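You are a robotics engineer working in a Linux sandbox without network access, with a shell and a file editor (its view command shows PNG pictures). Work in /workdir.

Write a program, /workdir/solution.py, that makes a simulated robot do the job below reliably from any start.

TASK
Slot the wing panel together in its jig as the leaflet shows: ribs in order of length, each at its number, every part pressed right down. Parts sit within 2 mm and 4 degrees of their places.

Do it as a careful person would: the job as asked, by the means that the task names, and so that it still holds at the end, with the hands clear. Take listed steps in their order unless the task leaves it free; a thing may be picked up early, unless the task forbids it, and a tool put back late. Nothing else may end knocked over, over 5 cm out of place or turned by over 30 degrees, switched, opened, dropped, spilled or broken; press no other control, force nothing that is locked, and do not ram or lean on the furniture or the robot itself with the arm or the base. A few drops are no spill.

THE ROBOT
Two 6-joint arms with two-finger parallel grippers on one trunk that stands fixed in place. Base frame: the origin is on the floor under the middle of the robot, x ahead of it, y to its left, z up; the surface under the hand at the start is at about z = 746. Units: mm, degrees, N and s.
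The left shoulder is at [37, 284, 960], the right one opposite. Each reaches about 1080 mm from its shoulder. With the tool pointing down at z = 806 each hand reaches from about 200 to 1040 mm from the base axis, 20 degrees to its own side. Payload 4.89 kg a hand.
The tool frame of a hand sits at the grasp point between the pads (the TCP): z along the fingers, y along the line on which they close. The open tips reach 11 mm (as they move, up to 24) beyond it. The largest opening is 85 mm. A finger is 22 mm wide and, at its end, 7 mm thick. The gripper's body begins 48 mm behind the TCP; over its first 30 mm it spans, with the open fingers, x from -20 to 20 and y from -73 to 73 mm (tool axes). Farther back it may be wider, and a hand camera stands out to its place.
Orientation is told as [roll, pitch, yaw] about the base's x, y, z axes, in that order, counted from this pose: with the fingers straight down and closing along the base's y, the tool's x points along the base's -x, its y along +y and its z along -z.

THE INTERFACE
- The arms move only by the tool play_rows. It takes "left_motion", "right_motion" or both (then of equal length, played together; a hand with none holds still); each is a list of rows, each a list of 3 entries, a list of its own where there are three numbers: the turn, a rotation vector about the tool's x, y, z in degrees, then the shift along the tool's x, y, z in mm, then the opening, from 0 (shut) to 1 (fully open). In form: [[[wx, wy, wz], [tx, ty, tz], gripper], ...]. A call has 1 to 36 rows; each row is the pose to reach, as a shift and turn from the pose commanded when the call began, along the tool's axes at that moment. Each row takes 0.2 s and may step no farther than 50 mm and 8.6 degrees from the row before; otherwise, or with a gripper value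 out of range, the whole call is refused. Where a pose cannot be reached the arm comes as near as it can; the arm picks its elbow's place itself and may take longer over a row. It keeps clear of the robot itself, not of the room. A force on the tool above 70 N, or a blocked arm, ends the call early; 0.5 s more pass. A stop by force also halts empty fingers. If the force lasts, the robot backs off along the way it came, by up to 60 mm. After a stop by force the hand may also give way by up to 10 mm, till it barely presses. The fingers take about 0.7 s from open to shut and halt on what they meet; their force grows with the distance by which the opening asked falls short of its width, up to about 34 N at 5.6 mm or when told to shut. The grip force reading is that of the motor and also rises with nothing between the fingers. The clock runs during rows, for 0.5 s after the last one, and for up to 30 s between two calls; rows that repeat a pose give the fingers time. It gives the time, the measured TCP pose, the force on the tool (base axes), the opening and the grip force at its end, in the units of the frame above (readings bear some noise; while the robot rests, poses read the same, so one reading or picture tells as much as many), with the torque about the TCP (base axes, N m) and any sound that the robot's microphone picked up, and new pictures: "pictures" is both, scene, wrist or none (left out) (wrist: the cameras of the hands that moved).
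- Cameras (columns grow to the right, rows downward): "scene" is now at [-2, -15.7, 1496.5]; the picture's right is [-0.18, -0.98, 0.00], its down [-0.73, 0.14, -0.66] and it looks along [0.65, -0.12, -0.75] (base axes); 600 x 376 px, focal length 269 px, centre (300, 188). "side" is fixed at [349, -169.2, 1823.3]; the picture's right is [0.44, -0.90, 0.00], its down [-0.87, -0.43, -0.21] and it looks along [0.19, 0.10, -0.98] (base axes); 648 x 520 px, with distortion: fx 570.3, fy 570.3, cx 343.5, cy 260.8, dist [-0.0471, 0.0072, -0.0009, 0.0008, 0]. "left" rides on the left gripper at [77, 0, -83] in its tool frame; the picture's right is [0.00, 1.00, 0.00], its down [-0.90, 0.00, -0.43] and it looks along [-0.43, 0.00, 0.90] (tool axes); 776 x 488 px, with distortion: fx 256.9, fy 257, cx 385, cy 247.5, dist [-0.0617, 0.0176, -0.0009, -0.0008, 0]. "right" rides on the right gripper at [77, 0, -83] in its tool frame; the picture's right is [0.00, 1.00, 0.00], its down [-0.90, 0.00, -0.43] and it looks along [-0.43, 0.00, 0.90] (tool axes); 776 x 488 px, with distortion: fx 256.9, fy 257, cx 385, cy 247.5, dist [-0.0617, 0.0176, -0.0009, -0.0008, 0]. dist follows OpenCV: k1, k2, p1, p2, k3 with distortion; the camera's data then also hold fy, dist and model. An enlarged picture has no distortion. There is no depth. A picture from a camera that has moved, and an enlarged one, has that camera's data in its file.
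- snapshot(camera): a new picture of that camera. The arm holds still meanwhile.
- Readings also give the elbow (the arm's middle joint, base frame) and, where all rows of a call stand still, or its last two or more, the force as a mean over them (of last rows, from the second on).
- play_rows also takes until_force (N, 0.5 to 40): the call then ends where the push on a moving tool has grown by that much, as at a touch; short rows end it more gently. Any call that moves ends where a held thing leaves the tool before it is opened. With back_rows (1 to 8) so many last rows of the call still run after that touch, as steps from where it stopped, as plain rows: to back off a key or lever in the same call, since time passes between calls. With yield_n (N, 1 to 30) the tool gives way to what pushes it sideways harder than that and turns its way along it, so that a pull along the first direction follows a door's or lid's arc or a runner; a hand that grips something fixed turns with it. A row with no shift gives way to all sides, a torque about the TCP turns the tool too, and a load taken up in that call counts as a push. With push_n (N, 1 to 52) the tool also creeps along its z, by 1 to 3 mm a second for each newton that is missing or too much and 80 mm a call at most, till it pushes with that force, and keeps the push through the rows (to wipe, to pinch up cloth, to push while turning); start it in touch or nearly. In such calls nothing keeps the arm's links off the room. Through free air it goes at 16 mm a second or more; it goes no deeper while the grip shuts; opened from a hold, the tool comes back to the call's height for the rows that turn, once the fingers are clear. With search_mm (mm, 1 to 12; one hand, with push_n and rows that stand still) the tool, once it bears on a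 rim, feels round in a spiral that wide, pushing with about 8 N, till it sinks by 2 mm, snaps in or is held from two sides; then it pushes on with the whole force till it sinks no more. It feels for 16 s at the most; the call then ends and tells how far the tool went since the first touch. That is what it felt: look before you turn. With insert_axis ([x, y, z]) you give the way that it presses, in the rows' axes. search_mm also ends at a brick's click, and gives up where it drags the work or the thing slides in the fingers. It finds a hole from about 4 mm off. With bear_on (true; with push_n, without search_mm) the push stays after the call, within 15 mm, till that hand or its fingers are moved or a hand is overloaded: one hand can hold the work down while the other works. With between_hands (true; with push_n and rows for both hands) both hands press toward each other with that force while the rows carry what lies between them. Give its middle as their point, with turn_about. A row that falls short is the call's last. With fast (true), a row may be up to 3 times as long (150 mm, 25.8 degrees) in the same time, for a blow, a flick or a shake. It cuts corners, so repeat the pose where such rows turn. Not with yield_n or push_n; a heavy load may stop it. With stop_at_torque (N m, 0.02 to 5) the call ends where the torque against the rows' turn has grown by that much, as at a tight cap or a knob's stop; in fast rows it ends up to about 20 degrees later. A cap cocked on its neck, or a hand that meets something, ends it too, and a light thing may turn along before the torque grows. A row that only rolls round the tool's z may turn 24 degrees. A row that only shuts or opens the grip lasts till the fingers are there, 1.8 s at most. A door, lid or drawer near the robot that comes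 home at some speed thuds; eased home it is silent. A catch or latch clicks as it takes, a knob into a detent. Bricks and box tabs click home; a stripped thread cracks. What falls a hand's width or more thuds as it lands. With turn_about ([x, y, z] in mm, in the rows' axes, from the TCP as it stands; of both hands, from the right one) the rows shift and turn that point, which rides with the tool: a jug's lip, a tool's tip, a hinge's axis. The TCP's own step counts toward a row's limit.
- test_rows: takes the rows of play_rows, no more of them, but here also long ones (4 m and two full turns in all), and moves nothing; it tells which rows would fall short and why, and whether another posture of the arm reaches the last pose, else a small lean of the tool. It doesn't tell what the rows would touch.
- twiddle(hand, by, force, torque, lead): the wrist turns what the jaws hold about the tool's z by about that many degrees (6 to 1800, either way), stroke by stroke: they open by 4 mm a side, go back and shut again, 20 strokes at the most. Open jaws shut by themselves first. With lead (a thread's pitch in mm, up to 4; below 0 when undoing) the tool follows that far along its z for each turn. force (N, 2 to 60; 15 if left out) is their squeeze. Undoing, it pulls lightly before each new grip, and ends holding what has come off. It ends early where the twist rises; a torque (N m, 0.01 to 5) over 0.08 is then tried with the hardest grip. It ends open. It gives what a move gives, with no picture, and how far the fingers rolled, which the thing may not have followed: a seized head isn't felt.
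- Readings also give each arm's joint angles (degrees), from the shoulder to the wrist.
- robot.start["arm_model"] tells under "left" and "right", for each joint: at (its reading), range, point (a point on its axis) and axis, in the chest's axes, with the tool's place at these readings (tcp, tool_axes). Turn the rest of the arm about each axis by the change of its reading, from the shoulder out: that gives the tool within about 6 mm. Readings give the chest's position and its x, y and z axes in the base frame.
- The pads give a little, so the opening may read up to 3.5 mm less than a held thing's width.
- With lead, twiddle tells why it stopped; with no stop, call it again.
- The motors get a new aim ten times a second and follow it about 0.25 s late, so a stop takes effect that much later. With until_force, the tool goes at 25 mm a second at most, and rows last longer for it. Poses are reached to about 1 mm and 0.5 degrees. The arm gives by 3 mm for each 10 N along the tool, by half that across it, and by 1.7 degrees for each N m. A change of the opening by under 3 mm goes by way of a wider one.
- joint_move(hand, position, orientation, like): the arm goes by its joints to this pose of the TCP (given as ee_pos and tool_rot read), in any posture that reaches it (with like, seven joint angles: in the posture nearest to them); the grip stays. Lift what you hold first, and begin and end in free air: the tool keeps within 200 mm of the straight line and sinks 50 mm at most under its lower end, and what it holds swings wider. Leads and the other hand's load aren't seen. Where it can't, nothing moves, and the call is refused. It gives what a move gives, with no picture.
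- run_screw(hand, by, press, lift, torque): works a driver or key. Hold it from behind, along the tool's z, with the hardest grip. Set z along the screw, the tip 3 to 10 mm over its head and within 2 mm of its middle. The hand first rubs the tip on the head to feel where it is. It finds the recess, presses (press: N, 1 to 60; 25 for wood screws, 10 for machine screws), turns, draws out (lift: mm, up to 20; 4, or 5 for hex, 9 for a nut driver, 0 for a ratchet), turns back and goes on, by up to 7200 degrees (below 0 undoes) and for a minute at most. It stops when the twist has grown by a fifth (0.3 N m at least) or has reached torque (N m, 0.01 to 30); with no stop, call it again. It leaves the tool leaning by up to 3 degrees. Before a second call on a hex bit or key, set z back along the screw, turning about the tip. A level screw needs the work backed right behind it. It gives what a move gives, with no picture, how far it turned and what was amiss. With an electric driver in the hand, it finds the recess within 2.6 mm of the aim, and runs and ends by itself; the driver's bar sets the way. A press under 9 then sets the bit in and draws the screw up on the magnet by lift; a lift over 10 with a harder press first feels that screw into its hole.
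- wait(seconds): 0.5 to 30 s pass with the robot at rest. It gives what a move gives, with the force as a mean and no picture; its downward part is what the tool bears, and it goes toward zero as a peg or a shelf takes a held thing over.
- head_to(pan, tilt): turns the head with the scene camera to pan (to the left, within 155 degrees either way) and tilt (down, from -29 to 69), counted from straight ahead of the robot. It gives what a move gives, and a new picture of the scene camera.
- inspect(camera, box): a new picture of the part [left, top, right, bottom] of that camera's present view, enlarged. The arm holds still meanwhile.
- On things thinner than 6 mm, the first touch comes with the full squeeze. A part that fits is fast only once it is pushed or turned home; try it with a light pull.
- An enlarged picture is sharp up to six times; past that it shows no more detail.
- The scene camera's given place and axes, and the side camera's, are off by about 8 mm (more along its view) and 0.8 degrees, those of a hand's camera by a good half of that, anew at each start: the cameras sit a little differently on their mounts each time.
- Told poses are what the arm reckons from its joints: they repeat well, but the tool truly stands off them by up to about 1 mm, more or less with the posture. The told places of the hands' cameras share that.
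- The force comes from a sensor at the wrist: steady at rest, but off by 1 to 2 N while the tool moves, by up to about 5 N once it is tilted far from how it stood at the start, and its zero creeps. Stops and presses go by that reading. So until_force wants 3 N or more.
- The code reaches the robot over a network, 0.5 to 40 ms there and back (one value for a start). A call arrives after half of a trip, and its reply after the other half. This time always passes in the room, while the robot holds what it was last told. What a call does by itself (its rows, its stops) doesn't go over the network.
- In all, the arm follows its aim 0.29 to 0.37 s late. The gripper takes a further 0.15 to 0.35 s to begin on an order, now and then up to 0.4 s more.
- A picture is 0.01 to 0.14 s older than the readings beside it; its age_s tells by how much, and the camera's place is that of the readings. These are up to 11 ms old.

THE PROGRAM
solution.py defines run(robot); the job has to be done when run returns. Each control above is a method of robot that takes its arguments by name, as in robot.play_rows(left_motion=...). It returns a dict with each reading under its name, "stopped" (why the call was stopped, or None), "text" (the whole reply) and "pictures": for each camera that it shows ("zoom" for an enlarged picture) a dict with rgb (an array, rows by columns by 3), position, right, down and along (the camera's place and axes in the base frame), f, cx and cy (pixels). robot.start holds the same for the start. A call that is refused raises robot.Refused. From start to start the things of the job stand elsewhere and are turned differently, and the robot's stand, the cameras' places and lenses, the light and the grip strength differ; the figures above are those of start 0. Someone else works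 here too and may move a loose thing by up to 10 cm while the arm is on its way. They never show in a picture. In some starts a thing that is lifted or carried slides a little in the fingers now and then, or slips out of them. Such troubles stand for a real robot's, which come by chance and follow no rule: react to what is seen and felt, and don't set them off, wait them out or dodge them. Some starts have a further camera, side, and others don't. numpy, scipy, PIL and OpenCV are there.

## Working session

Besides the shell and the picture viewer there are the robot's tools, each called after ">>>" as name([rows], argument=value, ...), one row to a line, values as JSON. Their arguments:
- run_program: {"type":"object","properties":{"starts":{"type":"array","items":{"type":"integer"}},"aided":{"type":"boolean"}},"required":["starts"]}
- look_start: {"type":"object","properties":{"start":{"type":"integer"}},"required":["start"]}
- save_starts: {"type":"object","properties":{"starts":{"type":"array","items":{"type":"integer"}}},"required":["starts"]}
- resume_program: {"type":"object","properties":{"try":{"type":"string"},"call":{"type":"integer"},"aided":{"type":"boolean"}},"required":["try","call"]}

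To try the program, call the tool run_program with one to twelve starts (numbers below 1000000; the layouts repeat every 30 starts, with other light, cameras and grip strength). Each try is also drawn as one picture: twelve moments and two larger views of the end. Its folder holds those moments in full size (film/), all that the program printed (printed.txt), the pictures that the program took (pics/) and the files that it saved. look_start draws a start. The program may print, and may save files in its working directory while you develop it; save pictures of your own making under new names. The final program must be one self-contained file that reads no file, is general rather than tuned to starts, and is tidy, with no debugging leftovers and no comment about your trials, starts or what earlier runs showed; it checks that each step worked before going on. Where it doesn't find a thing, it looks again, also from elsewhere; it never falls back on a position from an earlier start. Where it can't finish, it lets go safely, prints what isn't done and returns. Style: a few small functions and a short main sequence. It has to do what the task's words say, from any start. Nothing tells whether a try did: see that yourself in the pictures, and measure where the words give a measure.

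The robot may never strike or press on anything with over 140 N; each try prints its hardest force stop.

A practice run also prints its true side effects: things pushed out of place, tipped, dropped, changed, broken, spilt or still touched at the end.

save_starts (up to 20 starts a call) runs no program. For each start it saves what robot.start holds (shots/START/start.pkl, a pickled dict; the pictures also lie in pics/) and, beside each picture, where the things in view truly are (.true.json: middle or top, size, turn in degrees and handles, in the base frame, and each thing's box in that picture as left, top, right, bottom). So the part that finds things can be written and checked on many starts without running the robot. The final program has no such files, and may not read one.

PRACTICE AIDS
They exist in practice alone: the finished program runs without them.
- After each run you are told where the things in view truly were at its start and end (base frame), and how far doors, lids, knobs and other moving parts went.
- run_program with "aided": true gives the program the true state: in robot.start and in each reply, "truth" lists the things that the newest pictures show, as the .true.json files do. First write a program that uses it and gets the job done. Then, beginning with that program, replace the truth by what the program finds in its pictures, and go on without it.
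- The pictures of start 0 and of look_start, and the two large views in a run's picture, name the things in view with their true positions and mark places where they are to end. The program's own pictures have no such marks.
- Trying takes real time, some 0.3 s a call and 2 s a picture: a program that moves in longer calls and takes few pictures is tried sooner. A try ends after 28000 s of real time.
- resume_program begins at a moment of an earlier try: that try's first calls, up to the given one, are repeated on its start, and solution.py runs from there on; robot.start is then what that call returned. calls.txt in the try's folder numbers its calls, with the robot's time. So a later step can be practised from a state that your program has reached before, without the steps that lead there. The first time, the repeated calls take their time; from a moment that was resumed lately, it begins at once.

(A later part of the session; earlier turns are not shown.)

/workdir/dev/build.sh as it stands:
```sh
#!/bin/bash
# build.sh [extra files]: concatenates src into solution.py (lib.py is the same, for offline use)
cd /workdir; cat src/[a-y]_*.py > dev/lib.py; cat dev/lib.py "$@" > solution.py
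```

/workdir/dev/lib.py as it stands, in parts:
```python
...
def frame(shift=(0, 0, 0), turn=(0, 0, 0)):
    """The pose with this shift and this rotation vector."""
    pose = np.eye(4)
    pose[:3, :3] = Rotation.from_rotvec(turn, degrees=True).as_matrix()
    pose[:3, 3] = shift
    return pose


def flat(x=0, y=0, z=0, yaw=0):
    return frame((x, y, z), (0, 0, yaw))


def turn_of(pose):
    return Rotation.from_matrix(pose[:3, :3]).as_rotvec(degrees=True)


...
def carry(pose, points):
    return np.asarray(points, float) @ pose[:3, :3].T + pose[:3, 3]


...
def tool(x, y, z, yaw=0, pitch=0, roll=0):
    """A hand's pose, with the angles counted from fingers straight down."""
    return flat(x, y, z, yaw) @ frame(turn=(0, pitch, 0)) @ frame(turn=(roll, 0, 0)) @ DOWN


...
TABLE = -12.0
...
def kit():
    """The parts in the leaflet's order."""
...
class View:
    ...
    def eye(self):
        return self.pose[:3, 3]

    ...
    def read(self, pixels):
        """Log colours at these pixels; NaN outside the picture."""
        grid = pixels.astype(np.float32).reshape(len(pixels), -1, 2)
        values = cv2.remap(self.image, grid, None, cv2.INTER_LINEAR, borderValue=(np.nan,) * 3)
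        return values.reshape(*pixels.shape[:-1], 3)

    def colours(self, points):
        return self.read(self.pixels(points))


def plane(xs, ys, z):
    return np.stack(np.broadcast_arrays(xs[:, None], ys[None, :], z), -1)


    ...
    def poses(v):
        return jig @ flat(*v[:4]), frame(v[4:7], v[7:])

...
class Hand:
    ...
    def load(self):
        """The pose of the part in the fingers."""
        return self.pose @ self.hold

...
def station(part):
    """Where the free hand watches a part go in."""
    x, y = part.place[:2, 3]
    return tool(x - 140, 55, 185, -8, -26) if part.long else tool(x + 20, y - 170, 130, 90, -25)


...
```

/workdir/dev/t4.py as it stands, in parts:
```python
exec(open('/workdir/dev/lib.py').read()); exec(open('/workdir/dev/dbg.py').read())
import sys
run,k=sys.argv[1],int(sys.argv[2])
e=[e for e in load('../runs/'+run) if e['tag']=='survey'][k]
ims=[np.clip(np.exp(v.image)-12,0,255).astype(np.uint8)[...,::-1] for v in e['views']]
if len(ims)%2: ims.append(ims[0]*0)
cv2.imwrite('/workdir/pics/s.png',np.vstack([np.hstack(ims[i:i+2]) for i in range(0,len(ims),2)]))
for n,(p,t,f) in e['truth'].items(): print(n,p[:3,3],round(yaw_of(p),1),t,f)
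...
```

>>> resume_program(try="020_start0", call=21)

```text
start 0: the program ran to its end; ended at 61 s after 7 calls; force stops 0; side effects: none; picture: runs/021_start0/film.png
truly, at the start (base frame, mm): wing rib middle [608.0, 263.0, 766.0], turned -90.0 degrees; wing rib middle [590.0, 236.0, 764.0], turned -90.0 degrees; wing rib middle [622.0, 209.0, 767.0], turned -90.0 degrees; wing rib middle [599.0, 182.0, 765.0], turned -90.0 degrees; wing rib middle [586.0, 155.0, 763.0], turned -90.0 degrees; wing rib middle [613.0, 128.0, 766.0], turned -90.0 degrees; wing rib middle [595.0, 101.0, 764.0], turned -90.0 degrees; wing rib middle [617.0, 74.0, 767.0], turned -90.0 degrees; wing rib middle [604.0, 47.0, 765.0], turned -90.0 degrees; main spar middle [660.0, -412.0, 761.0], turned 0.0 degrees; rear spar middle [599.0, -203.0, 758.0], turned -34.0 degrees; top spar middle [660.0, -474.0, 762.0], turned 0.0 degrees; leading edge strip middle [660.0, -507.0, 758.0], turned 0.0 degrees; trailing edge strip middle [660.0, -546.0, 756.0], turned 0.0 degrees; yellow video plug middle [678.0, 345.0, 746.0], turned -90.0 degrees; yellow video lead middle [586.0, 370.0, 743.0]
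truly, at the end (base frame, mm): wing rib middle [608.0, 263.0, 766.0], turned -90.0 degrees; wing rib middle [590.0, 236.0, 764.0], turned -90.0 degrees; wing rib middle [622.0, 209.0, 767.0], turned -90.0 degrees; wing rib middle [599.0, 182.0, 765.0], turned -90.0 degrees; wing rib middle [586.0, 155.0, 763.0], turned -90.0 degrees; wing rib middle [613.0, 128.0, 766.0], turned -90.0 degrees; wing rib middle [595.0, 101.0, 764.0], turned -90.0 degrees; wing rib middle [617.0, 74.0, 767.0], turned -90.0 degrees; wing rib middle [604.0, 47.0, 765.0], turned -90.0 degrees; main spar middle [660.0, -412.0, 761.0], turned 0.0 degrees; rear spar middle [599.0, -203.0, 758.0], turned -34.0 degrees; top spar middle [660.0, -474.0, 762.0], turned 0.0 degrees; leading edge strip middle [660.0, -507.0, 758.0], turned 0.0 degrees; trailing edge strip middle [660.0, -546.0, 756.0], turned 0.0 degrees; leaflet middle [883.0, -56.0, 873.0], turned -86.0 degrees; trim film roll middle [965.0, -540.0, 762.0], turned -78.0 degrees
[-40.7 398.7 221.1] [ 191.  -449.   330.9] [8.6, 1.4, 0.0, 114.3, 115.9, 90.3, 8.7] [69.0, 412.0, 1384.9]
[190. 150. 330.] left hand would fall short: row 1 (row 1: joint 3 at its end (1 is at the shoulder); short by 22.0 mm and 1.0 degrees; no clear posture reaches the last pose from here; it does with the tool turned by [0.0, -30.0, 0.0] degrees about the base axes)
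[190. 150. 280.] every row is in reach
[ 95. 150. 345.] every row is in reach
[190. 200. 330.] every row is in reach
[190. 300. 330.] every row is in reach
the left arm did not get where it was sent
[12.04 14.7   9.54  0.3  -1.3   0.  ] t: 61.3
left_ee_pos: [715.9, -15.3, 1075.9]
left_tool_rot: [-0.3, 13.7, 0.0]
left_ft_force: [0.4, -0.4, -0.5]
left_wrist_torque: [0.07, 0.09, -0.04]
left_opening: 85.3
left_grasp_force: 0.1
left_joint angles: [22.1, 61.6, 0.0, 2.6, 51.5, 84.6, 21.5]
left_elbow: [403.9, 272.8, 1162.0]
left hand out of reach, approached as far as the arm can: row 10 (row 10: joint 3 at its end (1 is at the shoulder); short by 22.0 mm and 1.0 degrees)
right_ee_pos: [731.0, -629.4, 1082.9]
right_tool_rot: [-0.2, 14.9, 0.1]
right_ft_force: [-0.6, -0.3, 0.1]
right_wrist_torque: [0.04, -0.07, -0.01]
right_opening: 85.3
right_grasp_force: 0.1
right_joint angles: [-26.0, 38.4, 0.0, 44.8, 69.8, 96.7, -25.3]
right_elbow: [300.2, -528.7, 1293.0]
left joints allow a turn about the tool's z of: [190.0, -150.0]
chest position: [-0.2, 0.2, 959.9]
chest axes: [[1.0, -0.0001, 0.0001], [0.0001, 1.0, 0.0], [-0.0001, 0.0, 1.
```

```bash
cd /workdir/dev && cat > ik.py <<'EOF'
import pickle, json
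def arm(start, side):
    m = start['arm_model'][side]
    return m
def fk(m, q):
    T = np.eye(4)
    for j, a in zip(m['joints'], q):
        p = np.array(j['point']); T = T @ frame(p) @ frame(turn=np.array(j['axis']) * (a - j['at'])) @ frame(-p)
    E = np.eye(4); E[:3, :3] = np.transpose(m['tool_axes']); E[:3, 3] = m['tcp']
    return frame((0, 0, 960)) @ T @ E
def ik(m, goal, q0=None):
    lo, hi = np.array([j['range'] for j in m['joints']], float).T
    q0 = np.array([j['at'] for j in m['joints']]) if q0 is None else q0
    f = lambda q: (lambda d: np.r_[d[:3, 3], 5 * turn_of(d)])(inv(goal) @ fk(m, q))
    r = least_squares(f, np.clip(q0, lo + 1e-3, hi + 1e-3 - 2e-3 * (hi > lo)), bounds=(lo - 1e-2, hi + 1e-2), max_nfev=60)
    return r.x, norm(r.fun)
EOF
python - <<'EOF'
exec(open('/workdir/dev/lib.py').read()); exec(open('/workdir/dev/ik.py').read())
s=pickle.load(open('../shots/0/start.pkl','rb')); print(json.dumps(s['arm_model']['left'],default=str)[:1100])
import collections
C=collections.defaultdict(list)
for k in range(30):
    T=json.load(open(f'../shots/{k}/pics/000_scene.true.json')); T=T if isinstance(T,list) else T['things']
    m=[t for t in T if t['name']=='main spar']
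    if m: C[(round(m[0]['centre'][0]-120,-1),round(m[0]['centre'][1]+232,-1))].append(k)
print(sorted(C.items()))
EOF
```

```text
{"at": [9.47, 16.34, 0.0, 86.4, 102.81, 90.03, 9.48], "range": [[-170.0, 170.0], [-95.0, 112.0], [0.0, 0.0], [2.0, 164.0], [-66.0, 273.0], [-170.0, 170.0], [-175.0, 175.0]], "point": [[60.0, 420.0, 0.0], [37.3, 283.9, 0.0], [37.3, 283.9, 0.0], [176.8, 393.4, 407.8], [553.9, 330.5, 321.3], [533.0, 205.2, 321.3], [631.8, 188.8, 221.5]], "axis": [[0.0, 0.0, -1.0], [0.1645, 0.9864, 0.0], [0.0, 0.0, 0.0], [0.1645, 0.9864, 0.0], [-0.1645, -0.9864, 0.0], [0.9864, -0.1645, 0.0011], [-0.0012, -0.0004, 1.0]], "slides": [false, false, false, false, false, false, false], "tcp": [632.0, 188.9, 79.4], "tool_axes": [[-1.0, -0.0001, -0.0012], [-0.0001, 1.0, 0.0004], [0.0012, 0.0004, -1.0]]}
[((540.0, -180.0), [0]), ((540.0, -80.0), [3, 11, 15, 17, 18, 20, 24]), ((540.0, -30.0), [1, 8, 10, 22, 27]), ((540.0, 20.0), [6, 16]), ((590.0, -180.0), [13]), ((590.0, -130.0), [21]), ((590.0, -80.0), [9, 28]), ((590.0, -30.0), [19, 26]), ((590.0, 20.0), [2, 5, 23, 25]), ((640.0, -180.0), [14]), ((640.0, -80.0), [4, 7, 29]), ((640.0, -30.0), [12])]
```

```bash
cd /workdir/dev && cat > ik.py <<'EOF'
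import pickle, json
ARM = pickle.load(open('/workdir/shots/0/start.pkl', 'rb'))['arm_model']
def fk(m, q):
    T = np.eye(4)
    for p, ax, at, a in zip(np.array(m['point']), np.array(m['axis']), m['at'], q):
        T = T @ frame(p) @ frame(turn=ax * (a - at)) @ frame(-p)
    E = np.eye(4); E[:3, :3] = np.transpose(m['tool_axes']); E[:3, 3] = m['tcp']
    return frame((0, 0, 960)) @ T @ E
def ik(side, goal, q0=None):
    m = ARM[side]; lo, hi = np.array(m['range'], float).T
    q0 = np.array(m['at']) if q0 is None else q0
    f = lambda q: (lambda d: np.r_[d[:3, 3], 5 * turn_of(d)])(inv(goal) @ fk(m, q))
    r = least_squares(f, np.clip(q0, lo, hi), bounds=(lo - 1e-2, hi + 1e-2), max_nfev=40)
    return r.x, norm(r.fun)
EOF
cat > t5.py <<'EOF'
exec(open('/workdir/dev/lib.py').read()); exec(open('/workdir/dev/ik.py').read())
K=kit()
P=[('left','cal0',tool(130,0,190))]+[(s,f'cal{t}',tool(90,0,110,*t)) for s in ('left','right') for t in [(0,-20,0),(100,0,20),(0,15,0),(-100,0,-20)]]
P+=[('left','stationTE',station(K[3])),('left','stationmain',station(K[0])),('right','station1',station(K[4])),('left','rib9',tool(47,-152,32)),('left','rib9up',tool(47,-152,95)),
 ('right','TE',tool(144,0,25,77)),('right','TEup',tool(144,0,95,77)),('right','main',tool(24,0,95,90)),('right','LEloose',tool(200,-450,200)),('left','rest',tool(-40,400,220)),('right','rest',tool(-40,-400,220)),
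 ('left','s150',tool(190,150,330,0,15)),('left','s150b',tool(95,150,345)),('left','s150c',tool(60,150,300,0,-8)),('left','s300',tool(95,300,345)),('left','s300b',tool(190,300,330,0,15)),('left','s450',tool(190,450,330,0,15)),
 ('right','s0',tool(95,0,345)),('right','s0b',tool(190,0,330,0,15)),('right','s150',tool(95,150,345)),('right','s-150',tool(190,-150,330,0,15)),('right','s-450',tool(190,-450,330,0,15))]
for s,n,p in P:
    out=[]
    for o in ((640,-180),(640,-30),(590,20),(540,-180),(540,20)):
        q,e=ik(s,flat(*o,752)@p); out.append('%4.0f'%q[3] if e<1 else '!%3.0f'%e)
    print('%-5s %-18s'%(s,n),*out)
EOF
python t5.py
```

```text
left  cal0               ! 73 ! 30 !  8 ! 35 !  1
left  cal(0, -20, 0)     ! 18   77 !  1 !  4   99
left  cal(100, 0, 20)    ! 83 ! 36 ! 12 ! 34 !  4
left  cal(0, 15, 0)      ! 77 ! 34 !  8 ! 35   73
left  cal(-100, 0, -20)  ! 96 ! 53 ! 23 ! 50 !  9
right cal(0, -20, 0)       98   85   87  114   94
right cal(100, 0, 20)    ! 25 ! 43 ! 28   83 ! 13
right cal(0, 15, 0)      ! 21 ! 28 ! 14 !  4 !  2
right cal(-100, 0, -20)  ! 24 ! 37 ! 23 !  1 !  7
left  stationTE            79 !  5  111   92  118
left  stationmain          94  115 !  1  103 !  2
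right station1           !  1 !  4 !  1 !  3   98
left  rib9               ! 88 ! 28 !  6 ! 50 !  2
left  rib9up             ! 91 ! 32 !  8 ! 54 !  3
right TE                 !  9 ! 17 !  5 !  3 !  2
right TEup               ! 12 ! 20 ! 11 !  2 !  2
right main               !  5 !  2   84  112   92
right LEloose            ! 20 ! 12 !  1 !  2   83
left  rest                100  105  113  114  120
right rest                102  106  113  116  120
left  s150               !123 ! 96 ! 67 ! 71 ! 47
left  s150b              ! 39 ! 27 !  1 ! 11   78
left  s150c              ! 12   75   88   75 !  1
left  s300               ! 27 ! 15   76   73   85
left  s300b              ! 96 ! 75 ! 39 ! 50 ! 16
left  s450               ! 75 ! 52 ! 27 ! 32 ! 12
right s0                 ! 26 ! 32 ! 23 !  3 !  9
right s0b                ! 90 !112 ! 96 ! 46 ! 70
right s150               ! 32 ! 66 ! 63 !  4 ! 40
right s-150              ! 67 ! 90 ! 71 !  8 ! 49
right s-450              ! 63 ! 49 ! 28 ! 19 ! 11
```

```bash
cd /workdir/dev && python - <<'EOF'
s=open('ik.py').read()
s=s[:s.index('def ik(')]+'''def ik(side, goal, q0=None):
    m = ARM[side]; lo, hi = np.array(m['range'], float).T
    q0 = np.array(m['at']) if q0 is None else q0
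    f = lambda q: (lambda d: np.r_[d[:3, 3], 5 * turn_of(d)])(inv(goal) @ fk(m, np.insert(q, 2, 0)))
    r = least_squares(f, np.delete(q0, 2), method='lm', max_nfev=300, x_scale=10)
    q = np.insert(r.x, 2, 0)
    return q, norm(r.fun)
'''
open('ik.py','w').write(s)
EOF
python t5.py
```

```text
left  cal0               ! 24   42   63   36   73
left  cal(0, -20, 0)       50   77   92   69   99
left  cal(100, 0, 20)    ! 32   35   59   32   70
left  cal(0, 15, 0)      ! 28   39   62   35   73
left  cal(-100, 0, -20)  ! 47   26   54   18   66
right cal(0, -20, 0)       98   85   87  115   94
right cal(100, 0, 20)      60   41   47   82   60
right cal(0, 15, 0)        67   50   56   88   67
right cal(-100, 0, -20)    63   46   53   85   65
left  stationTE            79   99  112   92  118
left  stationmain          94  115  126  103  131
right station1             93   85   90  111   98
left  rib9               ! 42   42   65   14   74
left  rib9up             ! 47   39   62 !  1   71
right TE                   74   58   63   94   74
right TEup                 71   56   61   92   71
right main                 95   81   84  112   92
right LEloose              52   59   72   76   83
left  rest                100  105  113  114  120
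right rest                102  106  113  116  120
left  s150               ! 77 ! 37   16 ! 19   40
left  s150b                26   53   68   55   78
left  s150c                57   75   88   75   95
left  s300                 53   64   76   73   85
left  s300b              ! 37 ! 11   34   33   51
left  s450               ! 11 !  2   37   49   53
right s0                   59   40   45   78   57
right s0b                ! 25 ! 59 ! 45   41 ! 16
right s150                 40 ! 20 ! 16   64   18
right s-150              !  5 ! 25 !  3   52   35
right s-450              ! 18 !  3   37   45   53
```

```bash
cd /workdir
cat > src/f_find.py <<'EOF'
# ---------------------------------------------------------------- finding the parts

CORNER = np.array([-260, -620, TABLE])
CELL = np.array([1.25, 1.25, 3])
CELLS = np.array([544, 992, 20])


def edge_volume(views):
    """Edges on which the views agree, over the bench: strength and doubled angle as complex numbers."""
    xs, ys, zs = (start + step * np.arange(count) for start, step, count in zip(CORNER, CELL, CELLS))
    total, count = np.zeros((len(zs), len(xs), len(ys), 2), np.float32), np.ones((len(zs), len(xs), len(ys)), np.float32)
    for view in views:
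        picture = view.colours(plane(xs, ys, 0))
        dx, dy = (cv2.Sobel(picture, -1, *order) / 4 for order in ((0, 1), (1, 0)))
        edges = ((dx + 1j * dy) ** 2).sum(2)
        edges = cv2.GaussianBlur(np.dstack([edges.real, edges.imag]), (3, 3), .6)
        edges /= norm(edges, axis=2, keepdims=True) + .08
        row, col, _ = (view.eye - CORNER) / CELL
        for k, z in enumerate(zs):
            scale = 1 - z / view.eye[2]
            layer = cv2.warpAffine(edges, np.array([[scale, 0, col * (1 - scale)], [0, scale, row * (1 - scale)]]),
                                   (len(ys), len(xs)), borderValue=(np.nan,) * 2)
            total[k] += np.nan_to_num(layer)
            count[k] += np.isfinite(layer[..., 0])
    return (total[..., 0] + 1j * total[..., 1]) / count
EOF
dev/build.sh dev/dbg.py dev/base3.py; cd dev; cat > t6.py <<'EOF'
exec(open('/workdir/dev/lib.py').read()); exec(open('/workdir/dev/dbg.py').read())
import sys
e=[e for e in load('../runs/'+sys.argv[1]) if e['tag']=='survey'][int(sys.argv[2])]
t=time.time(); V=edge_volume(e['views']); print(time.time()-t, V.dtype)
ims=[np.clip(abs(V[k])*300,0,255).astype(np.uint8)[60:480] for k in (0,4,8,10,13)]+[np.clip(abs(V).max(0)*300,0,255).astype(np.uint8)[60:480]]
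cv2.imwrite('/workdir/pics/s.png',np.vstack([np.hstack(ims[i:i+2]) for i in range(0,6,2)]))
EOF
python t6.py 020_start27 0
```

```text
0.7773778438568115 complex64
```

View /workdir/pics/s.png

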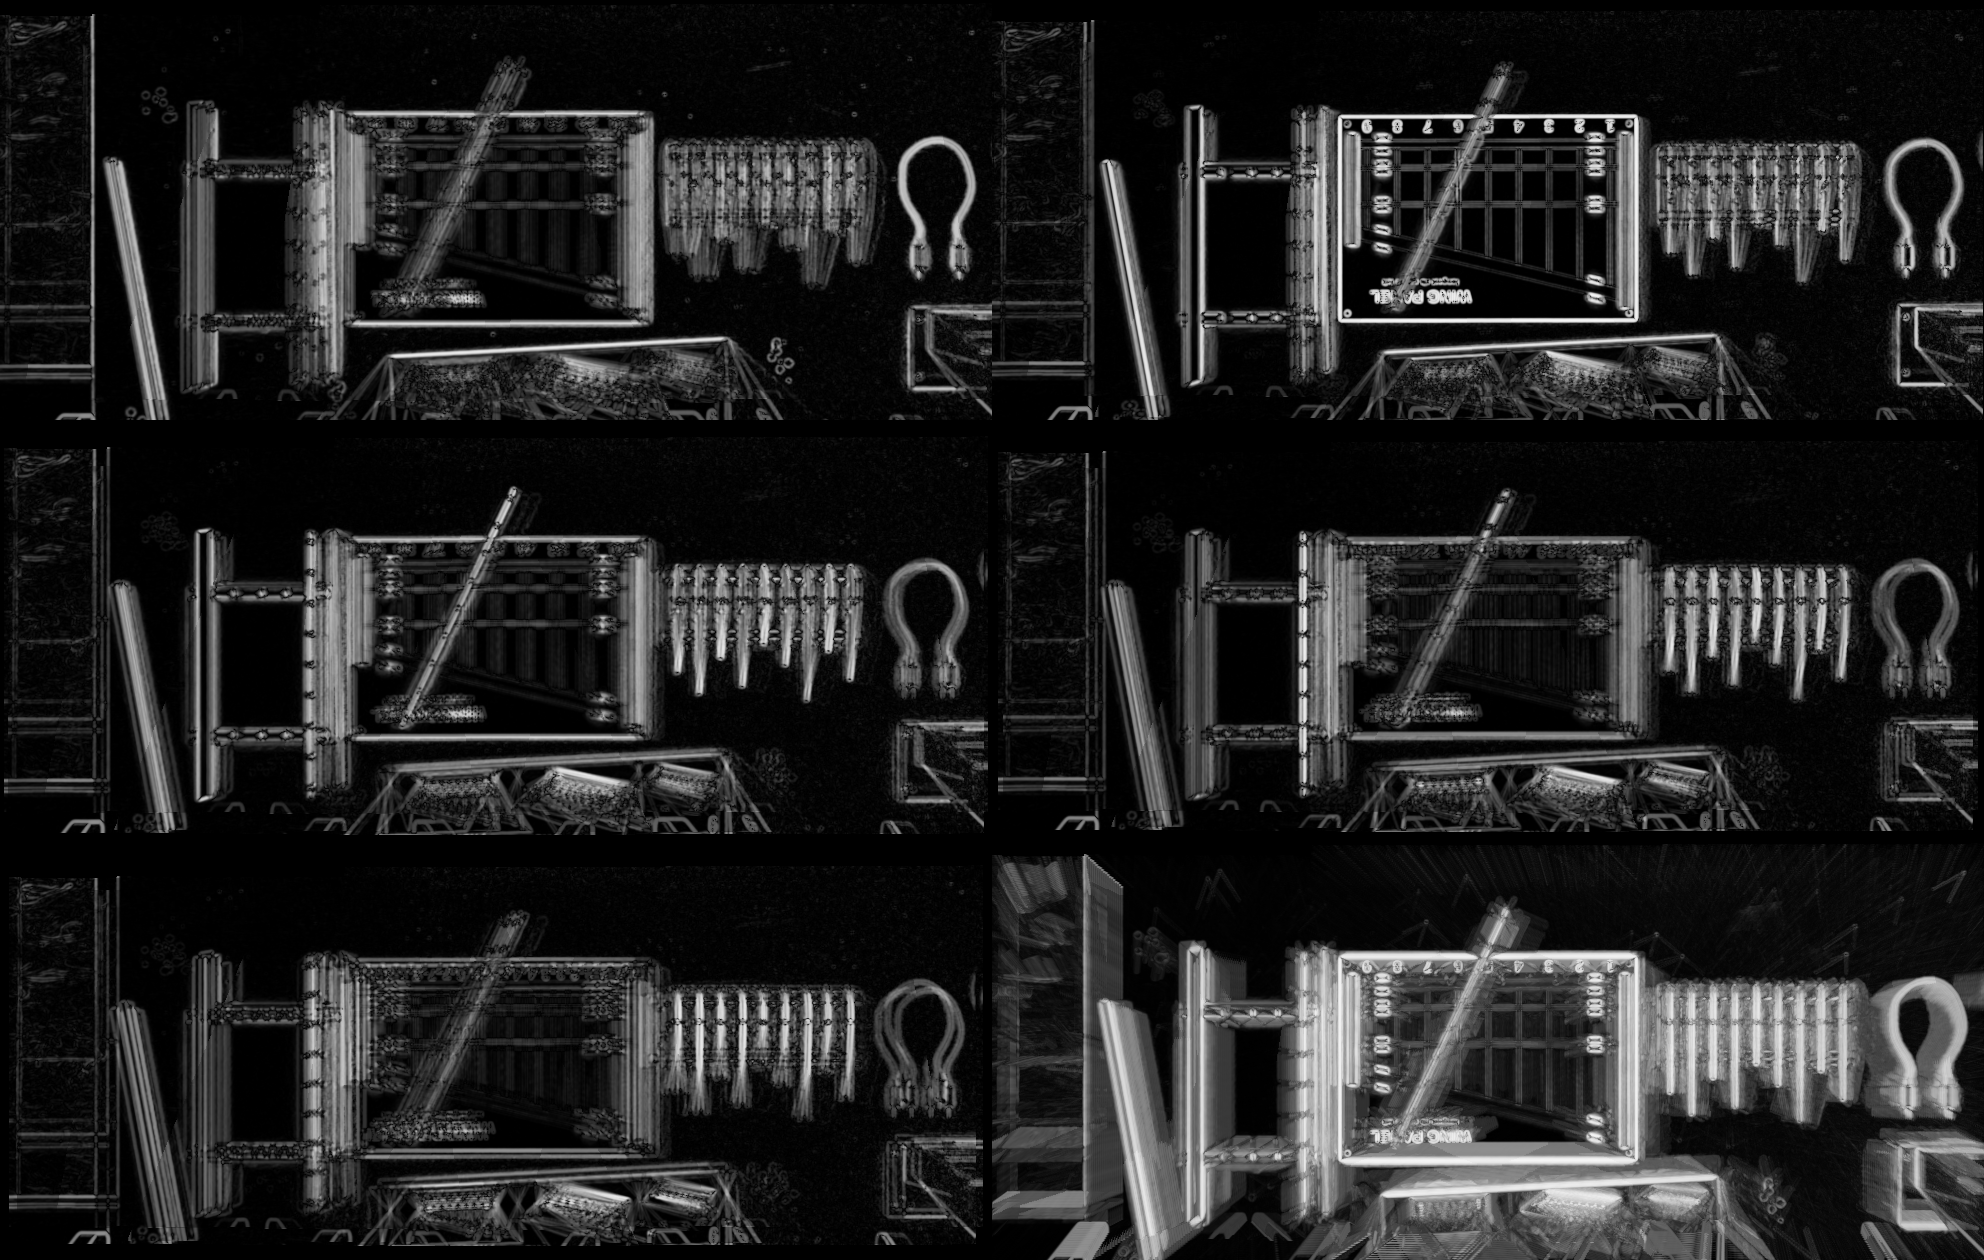

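```bash
cd /workdir/dev; cat > t7.py <<'EOF'
exec(open('/workdir/dev/lib.py').read()); exec(open('/workdir/dev/dbg.py').read())
import glob, collections, os
K={p.name:p for p in kit()}; S=collections.defaultdict(list)
for run in sorted(glob.glob('../runs/01[679]*')+glob.glob('../runs/020*')):
    es=[e for e in load(run) if e['tag']=='survey']
    if not es: continue
    e=es[0]; T=e['truth']
    for v in e['views']:
        g=lambda P: np.nanmedian(v.colours(np.reshape(P,(-1,3))),0) if np.isfinite(v.colours(np.reshape(P,(-1,3)))).mean()>.15 else np.full(3,np.nan)
        if abs(v.eye[1])>340: continue
        white=g(plane(np.arange(0,200,5.),np.arange(-150,150,5.),0))
        S['white abs'].append(white)
        S['table'].append(g(plane(np.arange(-120,-60,5.),np.arange(-100,100,5.)+v.eye[1],-12))-white)
        S['rack'].append(g(plane(np.arange(60,180,5.),np.arange(-360,-240,5.),0))-white)
        S['fence'].append(g(plane(np.arange(0,100,5.),np.array([-171,171.]),7))-white)
        for n,z in (('main spar',18),('rear spar',13),('top spar',16),('leading edge',11),('trailing edge',6),('rib 1',29)):
            if n not in T: continue
            xs=np.arange(-150,150,7.) if K[n].long else np.arange(-20,20,2.)
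            zz=z+(xs*8.5/330 if n=='top spar' else 0*xs)
            S[n+' top'].append(g(carry(T[n][0],np.c_[xs,0*xs,zz]))-white)
            loc=carry(inv(T[n][0]),v.eye)
            if abs(loc[1])>130: S[n+' side'].append(g(carry(T[n][0],np.c_[xs,0*xs+np.sign(loc[1])*K[n].width/2,zz*(.7 if n=='rib 1' else .4)]))-white)
for k,a in S.items():
    a=np.array(a); a=a[np.isfinite(a).all(1)]; F=np.c_[a[:,1],a[:,0]-a[:,1],a[:,1]-a[:,2]]
    print('%-20s %3d'%(k,len(a)),' G',np.percentile(F[:,0],[3,50,97]),' R-G',np.percentile(F[:,1],[3,50,97]),' G-B',np.percentile(F[:,2],[3,50,97]))
EOF
python t7.py 2>&1 | grep -v Warn
```

```text
white abs             55  G [5.17 5.41 5.54]  R-G [0.02 0.05 0.09]  G-B [0.05 0.11 0.19]
table                 55  G [-0.88 -0.69 -0.46]  R-G [0.19 0.22 0.26]  G-B [0.13 0.19 0.25]
rack                  36  G [-0.95 -0.76 -0.54]  R-G [-0.26 -0.21 -0.14]  G-B [-0.01  0.03  0.08]
fence                 55  G [-0.87 -0.73 -0.62]  R-G [0.21 0.26 0.3 ]  G-B [0.08 0.13 0.19]
main spar top         42  G [-0.72 -0.46 -0.32]  R-G [0.19 0.27 0.3 ]  G-B [0.23 0.29 0.39]
rear spar top         44  G [-1.14 -0.32 -0.19]  R-G [0.11 0.17 0.29]  G-B [0.2  0.3  0.55]
top spar top          36  G [-1.38 -1.01 -0.78]  R-G [-0.06 -0.01  0.02]  G-B [-0.08 -0.05  0.02]
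leading edge top      37  G [-0.45 -0.06  0.13]  R-G [0.01 0.06 0.14]  G-B [0.14 0.21 0.27]
trailing edge top     34  G [-0.34 -0.1   0.04]  R-G [0.06 0.09 0.14]  G-B [0.23 0.28 0.31]
rib 1 top             26  G [-0.46 -0.3  -0.16]  R-G [0.12 0.16 0.18]  G-B [0.23 0.29 0.35]
rib 1 side            15  G [-1.11 -0.96 -0.87]  R-G [0.16 0.18 0.2 ]  G-B [0.23 0.31 0.39]
main spar side        21  G [-1.49 -1.37 -1.21]  R-G [0.21 0.25 0.29]  G-B [0.36 0.41 0.45]
rear spar side        29  G [-1.59 -1.07 -0.7 ]  R-G [0.12 0.18 0.24]  G-B [0.22 0.32 0.4 ]
top spar side         22  G [-2.27 -2.07 -1.48]  R-G [-0.14 -0.09  0.2 ]  G-B [0.01 0.08 0.12]
leading edge side     27  G [-1.49 -1.18 -0.54]  R-G [-0.01  0.12  0.19]  G-B [0.13 0.22 0.33]
trailing edge side    21  G [-1.21 -0.99 -0.66]  R-G [-0.1   0.08  0.13]  G-B [0.11 0.3  0.37]
```

```bash
cd /workdir; cat > src/f_find.py <<'EOF'
# ---------------------------------------------------------------- finding the parts

CORNER = np.array([TABLE - 3, -260, -620])
CELL = np.array([2.5, 1.25, 1.25])
CELLS = np.array([28, 544, 992])


def woodiness(red, green, blue):
    return (green - blue - abs(red - green) / 2 + np.clip(green + .6, 0, .3) / 6 - .09) / .1


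def blackness(red, green, blue):
    return np.minimum((-green - .6) / .3, (.15 - abs(red - green) - abs(green - blue) / 2) / .08 + np.maximum(-green - 1.5, 0) * 4)


def hull(views, likeness):
    """How well the views agree that each cell over the bench (z, x, y) is of the right colour."""
    zs, xs, ys = (start + step * np.arange(count) for start, step, count in zip(CORNER, CELL, CELLS))
    total, count = np.zeros(CELLS, np.float32), np.full(CELLS, .5, np.float32)
    for view in views:
        picture = cv2.GaussianBlur(view.colours(plane(xs, ys, 0)), (3, 3), .6) - view.white
        like = np.clip(likeness(*np.moveaxis(picture, 2, 0)), 0, 1)
        row, col = (view.eye[:2] - CORNER[1:]) / CELL[1:]
        for k, scale in enumerate(1 - zs / view.eye[2]):
            layer = cv2.warpAffine(like, np.array([[scale, 0, col * (1 - scale)], [0, scale, row * (1 - scale)]]),
                                   like.shape[::-1], borderValue=np.nan)
            total[k] += np.nan_to_num(layer)
            count[k] += np.isfinite(layer)
    return (total / count) ** 2
EOF
dev/build.sh dev/dbg.py dev/base3.py; cd dev; cat > t6.py <<'EOF'
exec(open('/workdir/dev/lib.py').read()); exec(open('/workdir/dev/dbg.py').read())
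import sys
ims=[]
for run,k in zip(sys.argv[1::2],sys.argv[2::2]):
    e=[e for e in load('../runs/'+run) if e['tag']=='survey'][int(k)]
    for vs in (e['views'][:4],e['views'][4:]):
        w=np.nanmedian(vs[0].colours(plane(np.arange(0,200,5.),np.arange(-150,150,5.),0)).reshape(-1,3),0)
        for v in vs: v.white=w
    for f in (woodiness,blackness):
        V=hull(e['views'],f); ims.append(np.clip(V.max(0)*300,0,255).astype(np.uint8)[90:480])
cv2.imwrite('/workdir/pics/s.png',np.vstack([np.hstack(ims[i:i+2]) for i in range(0,len(ims),2)]))
EOF
python t6.py 020_start27 0 019_start25 2 020_start8 0
```

```text
(no output)
```

View /workdir/pics/s.png

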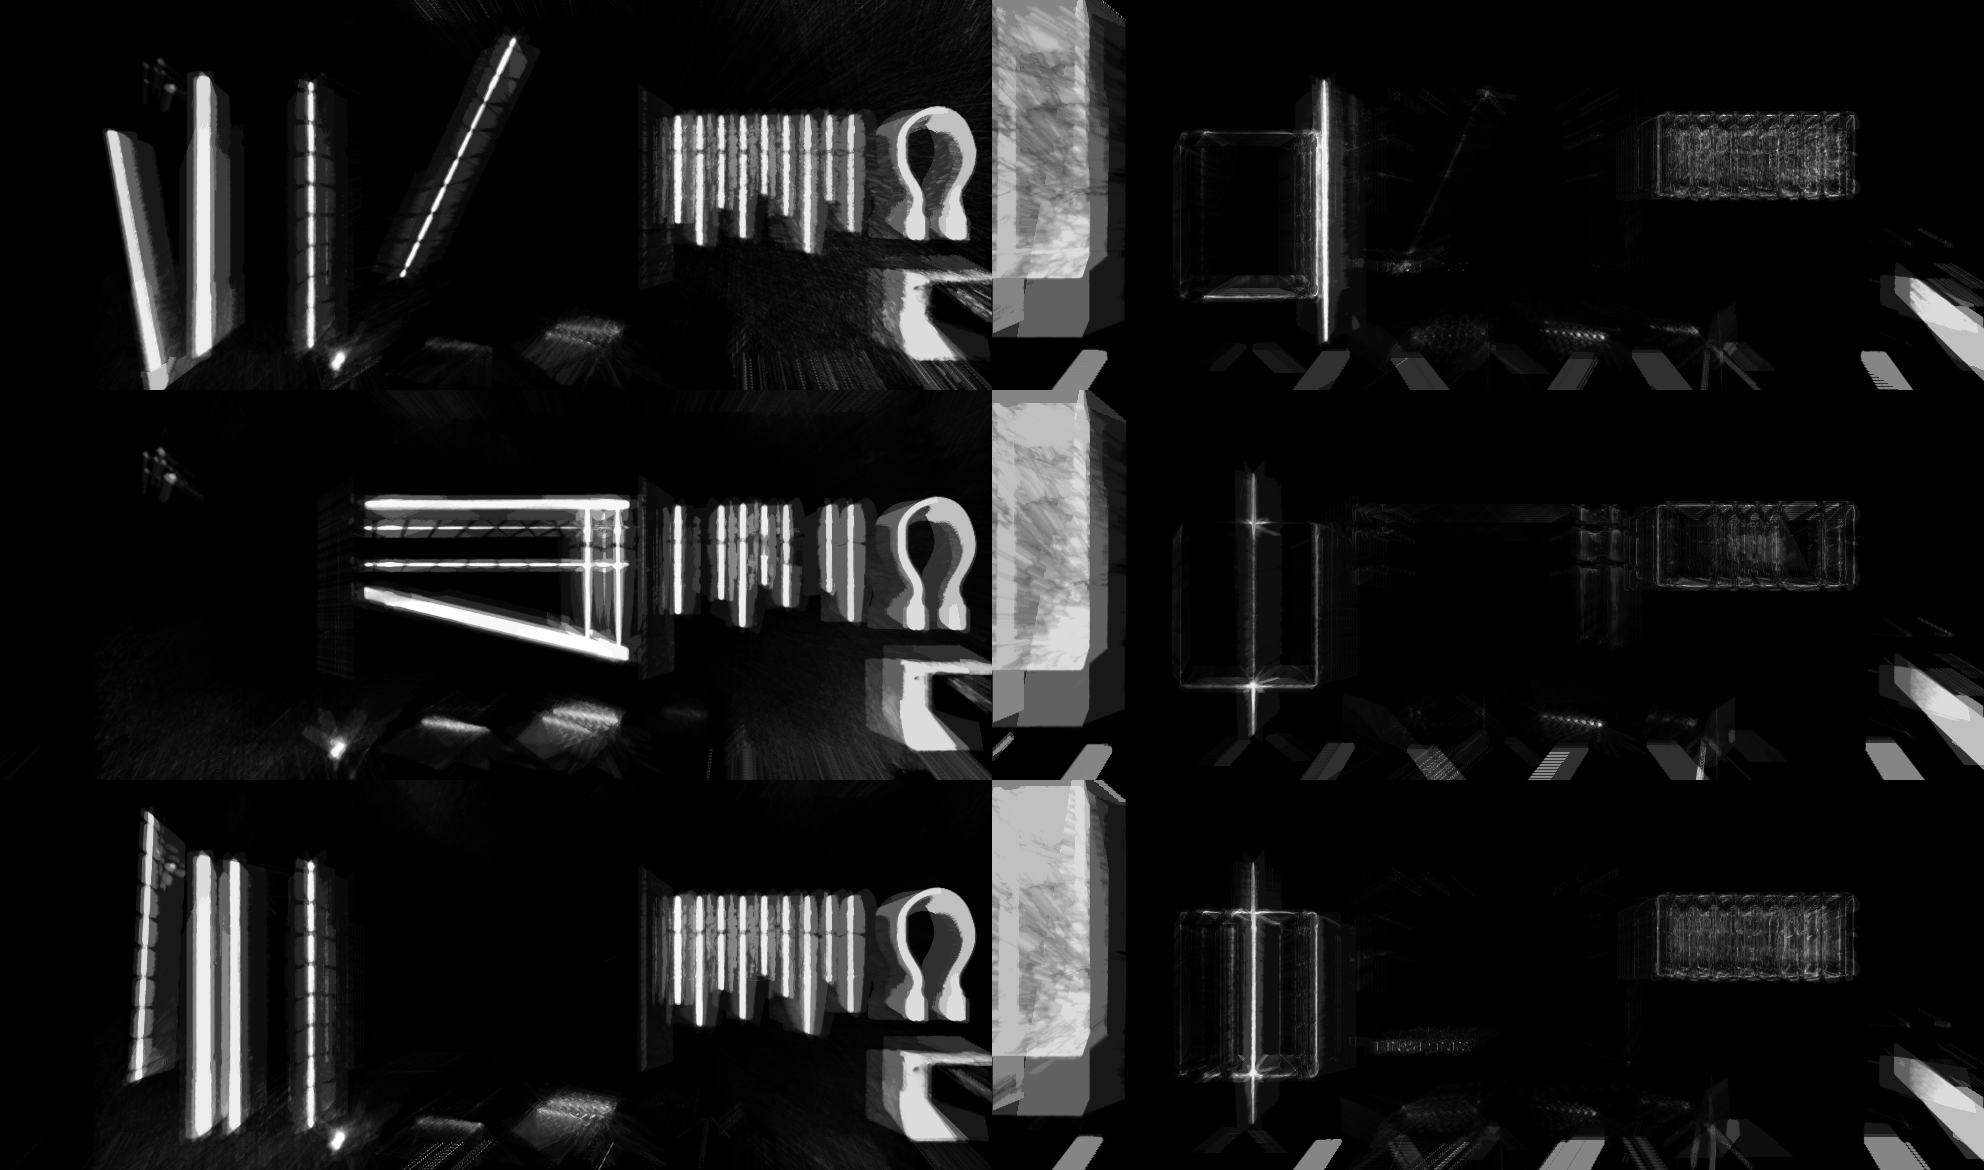

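```bash
cd /workdir/dev; cat > t7.py <<'EOF'
exec(open('/workdir/dev/lib.py').read()); exec(open('/workdir/dev/dbg.py').read())
np.set_printoptions(precision=2, suppress=True, linewidth=200)
ims=[]
for run in ('019_start25','020_start8','020_start23'):
    e=[e for e in load('../runs/'+run) if e['tag']=='survey'][0]; T=e['truth']['top spar'][0]; vs=e['views']
    w=np.nanmedian(vs[0].colours(plane(np.arange(0,200,5.),np.arange(-150,150,5.),0)).reshape(-1,3),0)
    for v in vs[1:3]:
        c=np.nanmean(v.colours(carry(T,plane(np.arange(-60,60,2.),np.arange(-10,10.1,1.5),16))),0)-w
        print(run,v.eye.round()); print(' G  ',c[:,1]); print(' R-G',c[:,0]-c[:,1]); print(' G-B',c[:,1]-c[:,2])
EOF
python t7.py
```

```text
019_start25 [ 135. -151.  420.]
 G   [-1.05 -1.09 -1.18 -1.51 -1.71 -1.48 -0.98 -0.8  -0.77 -0.73 -0.72 -0.7  -0.68 -0.66]
 R-G [-0.18 -0.18 -0.17 -0.18 -0.15 -0.08 -0.03 -0.02 -0.06 -0.13 -0.18 -0.19 -0.2  -0.2 ]
 G-B [ 0.01 -0.   -0.01  0.02  0.04 -0.   -0.05 -0.06 -0.04 -0.02 -0.    0.    0.01  0.01]
019_start25 [  25. -306.  420.]
 G   [-0.85 -0.91 -0.96 -0.99 -1.01 -1.02 -0.99 -0.96 -0.95 -0.95 -0.93 -0.87 -0.82 -0.78]
 R-G [-0.2  -0.19 -0.19 -0.18 -0.17 -0.13 -0.06 -0.03 -0.05 -0.12 -0.18 -0.2  -0.21 -0.21]
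 G-B [ 0.01  0.01  0.    0.    0.   -0.01 -0.04 -0.05 -0.04 -0.01  0.    0.01  0.01  0.01]
020_start8 [ 135. -149.  429.]
 G   [-1.22 -1.24 -1.37 -1.82 -1.87 -1.57 -0.82 -0.74 -0.73 -0.73 -0.73 -0.73 -0.72 -0.72]
 R-G [-0.17 -0.17 -0.16 -0.16 -0.12 -0.05 -0.02 -0.01 -0.06 -0.13 -0.17 -0.17 -0.17 -0.17]
 G-B [-0.01 -0.02 -0.03  0.03  0.05  0.02 -0.07 -0.06 -0.04 -0.02 -0.01 -0.01 -0.01 -0.01]
020_start8 [  17. -298.  426.]
 G   [-0.92 -1.05 -1.12 -1.17 -1.2  -1.24 -1.08 -1.04 -1.01 -0.93 -0.91 -0.88 -0.85 -0.83]
 R-G [-0.21 -0.19 -0.18 -0.17 -0.17 -0.12 -0.05 -0.02 -0.07 -0.16 -0.21 -0.21 -0.21 -0.22]
 G-B [ 0.01  0.01  0.   -0.   -0.01 -0.02 -0.05 -0.06 -0.04 -0.02 -0.    0.    0.01  0.01]
020_start23 [ 134. -141.  432.]
 G   [-1.33 -1.37 -1.68 -1.85 -1.82 -1.23 -0.8  -0.79 -0.77 -0.79 -0.78 -0.77 -0.77 -0.78]
 R-G [-0.17 -0.16 -0.17 -0.17 -0.12 -0.04 -0.02 -0.05 -0.11 -0.17 -0.19 -0.19 -0.18 -0.19]
 G-B [-0.01 -0.02  0.02  0.07  0.05 -0.04 -0.08 -0.07 -0.05 -0.02 -0.02 -0.02 -0.02 -0.01]
020_start23 [  20. -288.  434.]
 G   [-1.12 -1.2  -1.25 -1.27 -1.3  -1.17 -1.06 -1.06 -1.01 -0.95 -0.93 -0.91 -0.89 -0.87]
 R-G [-0.18 -0.17 -0.16 -0.16 -0.13 -0.06 -0.03 -0.05 -0.13 -0.2  -0.22 -0.22 -0.22 -0.23]
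 G-B [ 0.   -0.   -0.01 -0.01 -0.01 -0.04 -0.06 -0.05 -0.03 -0.01  0.    0.01  0.    0.  ]
```

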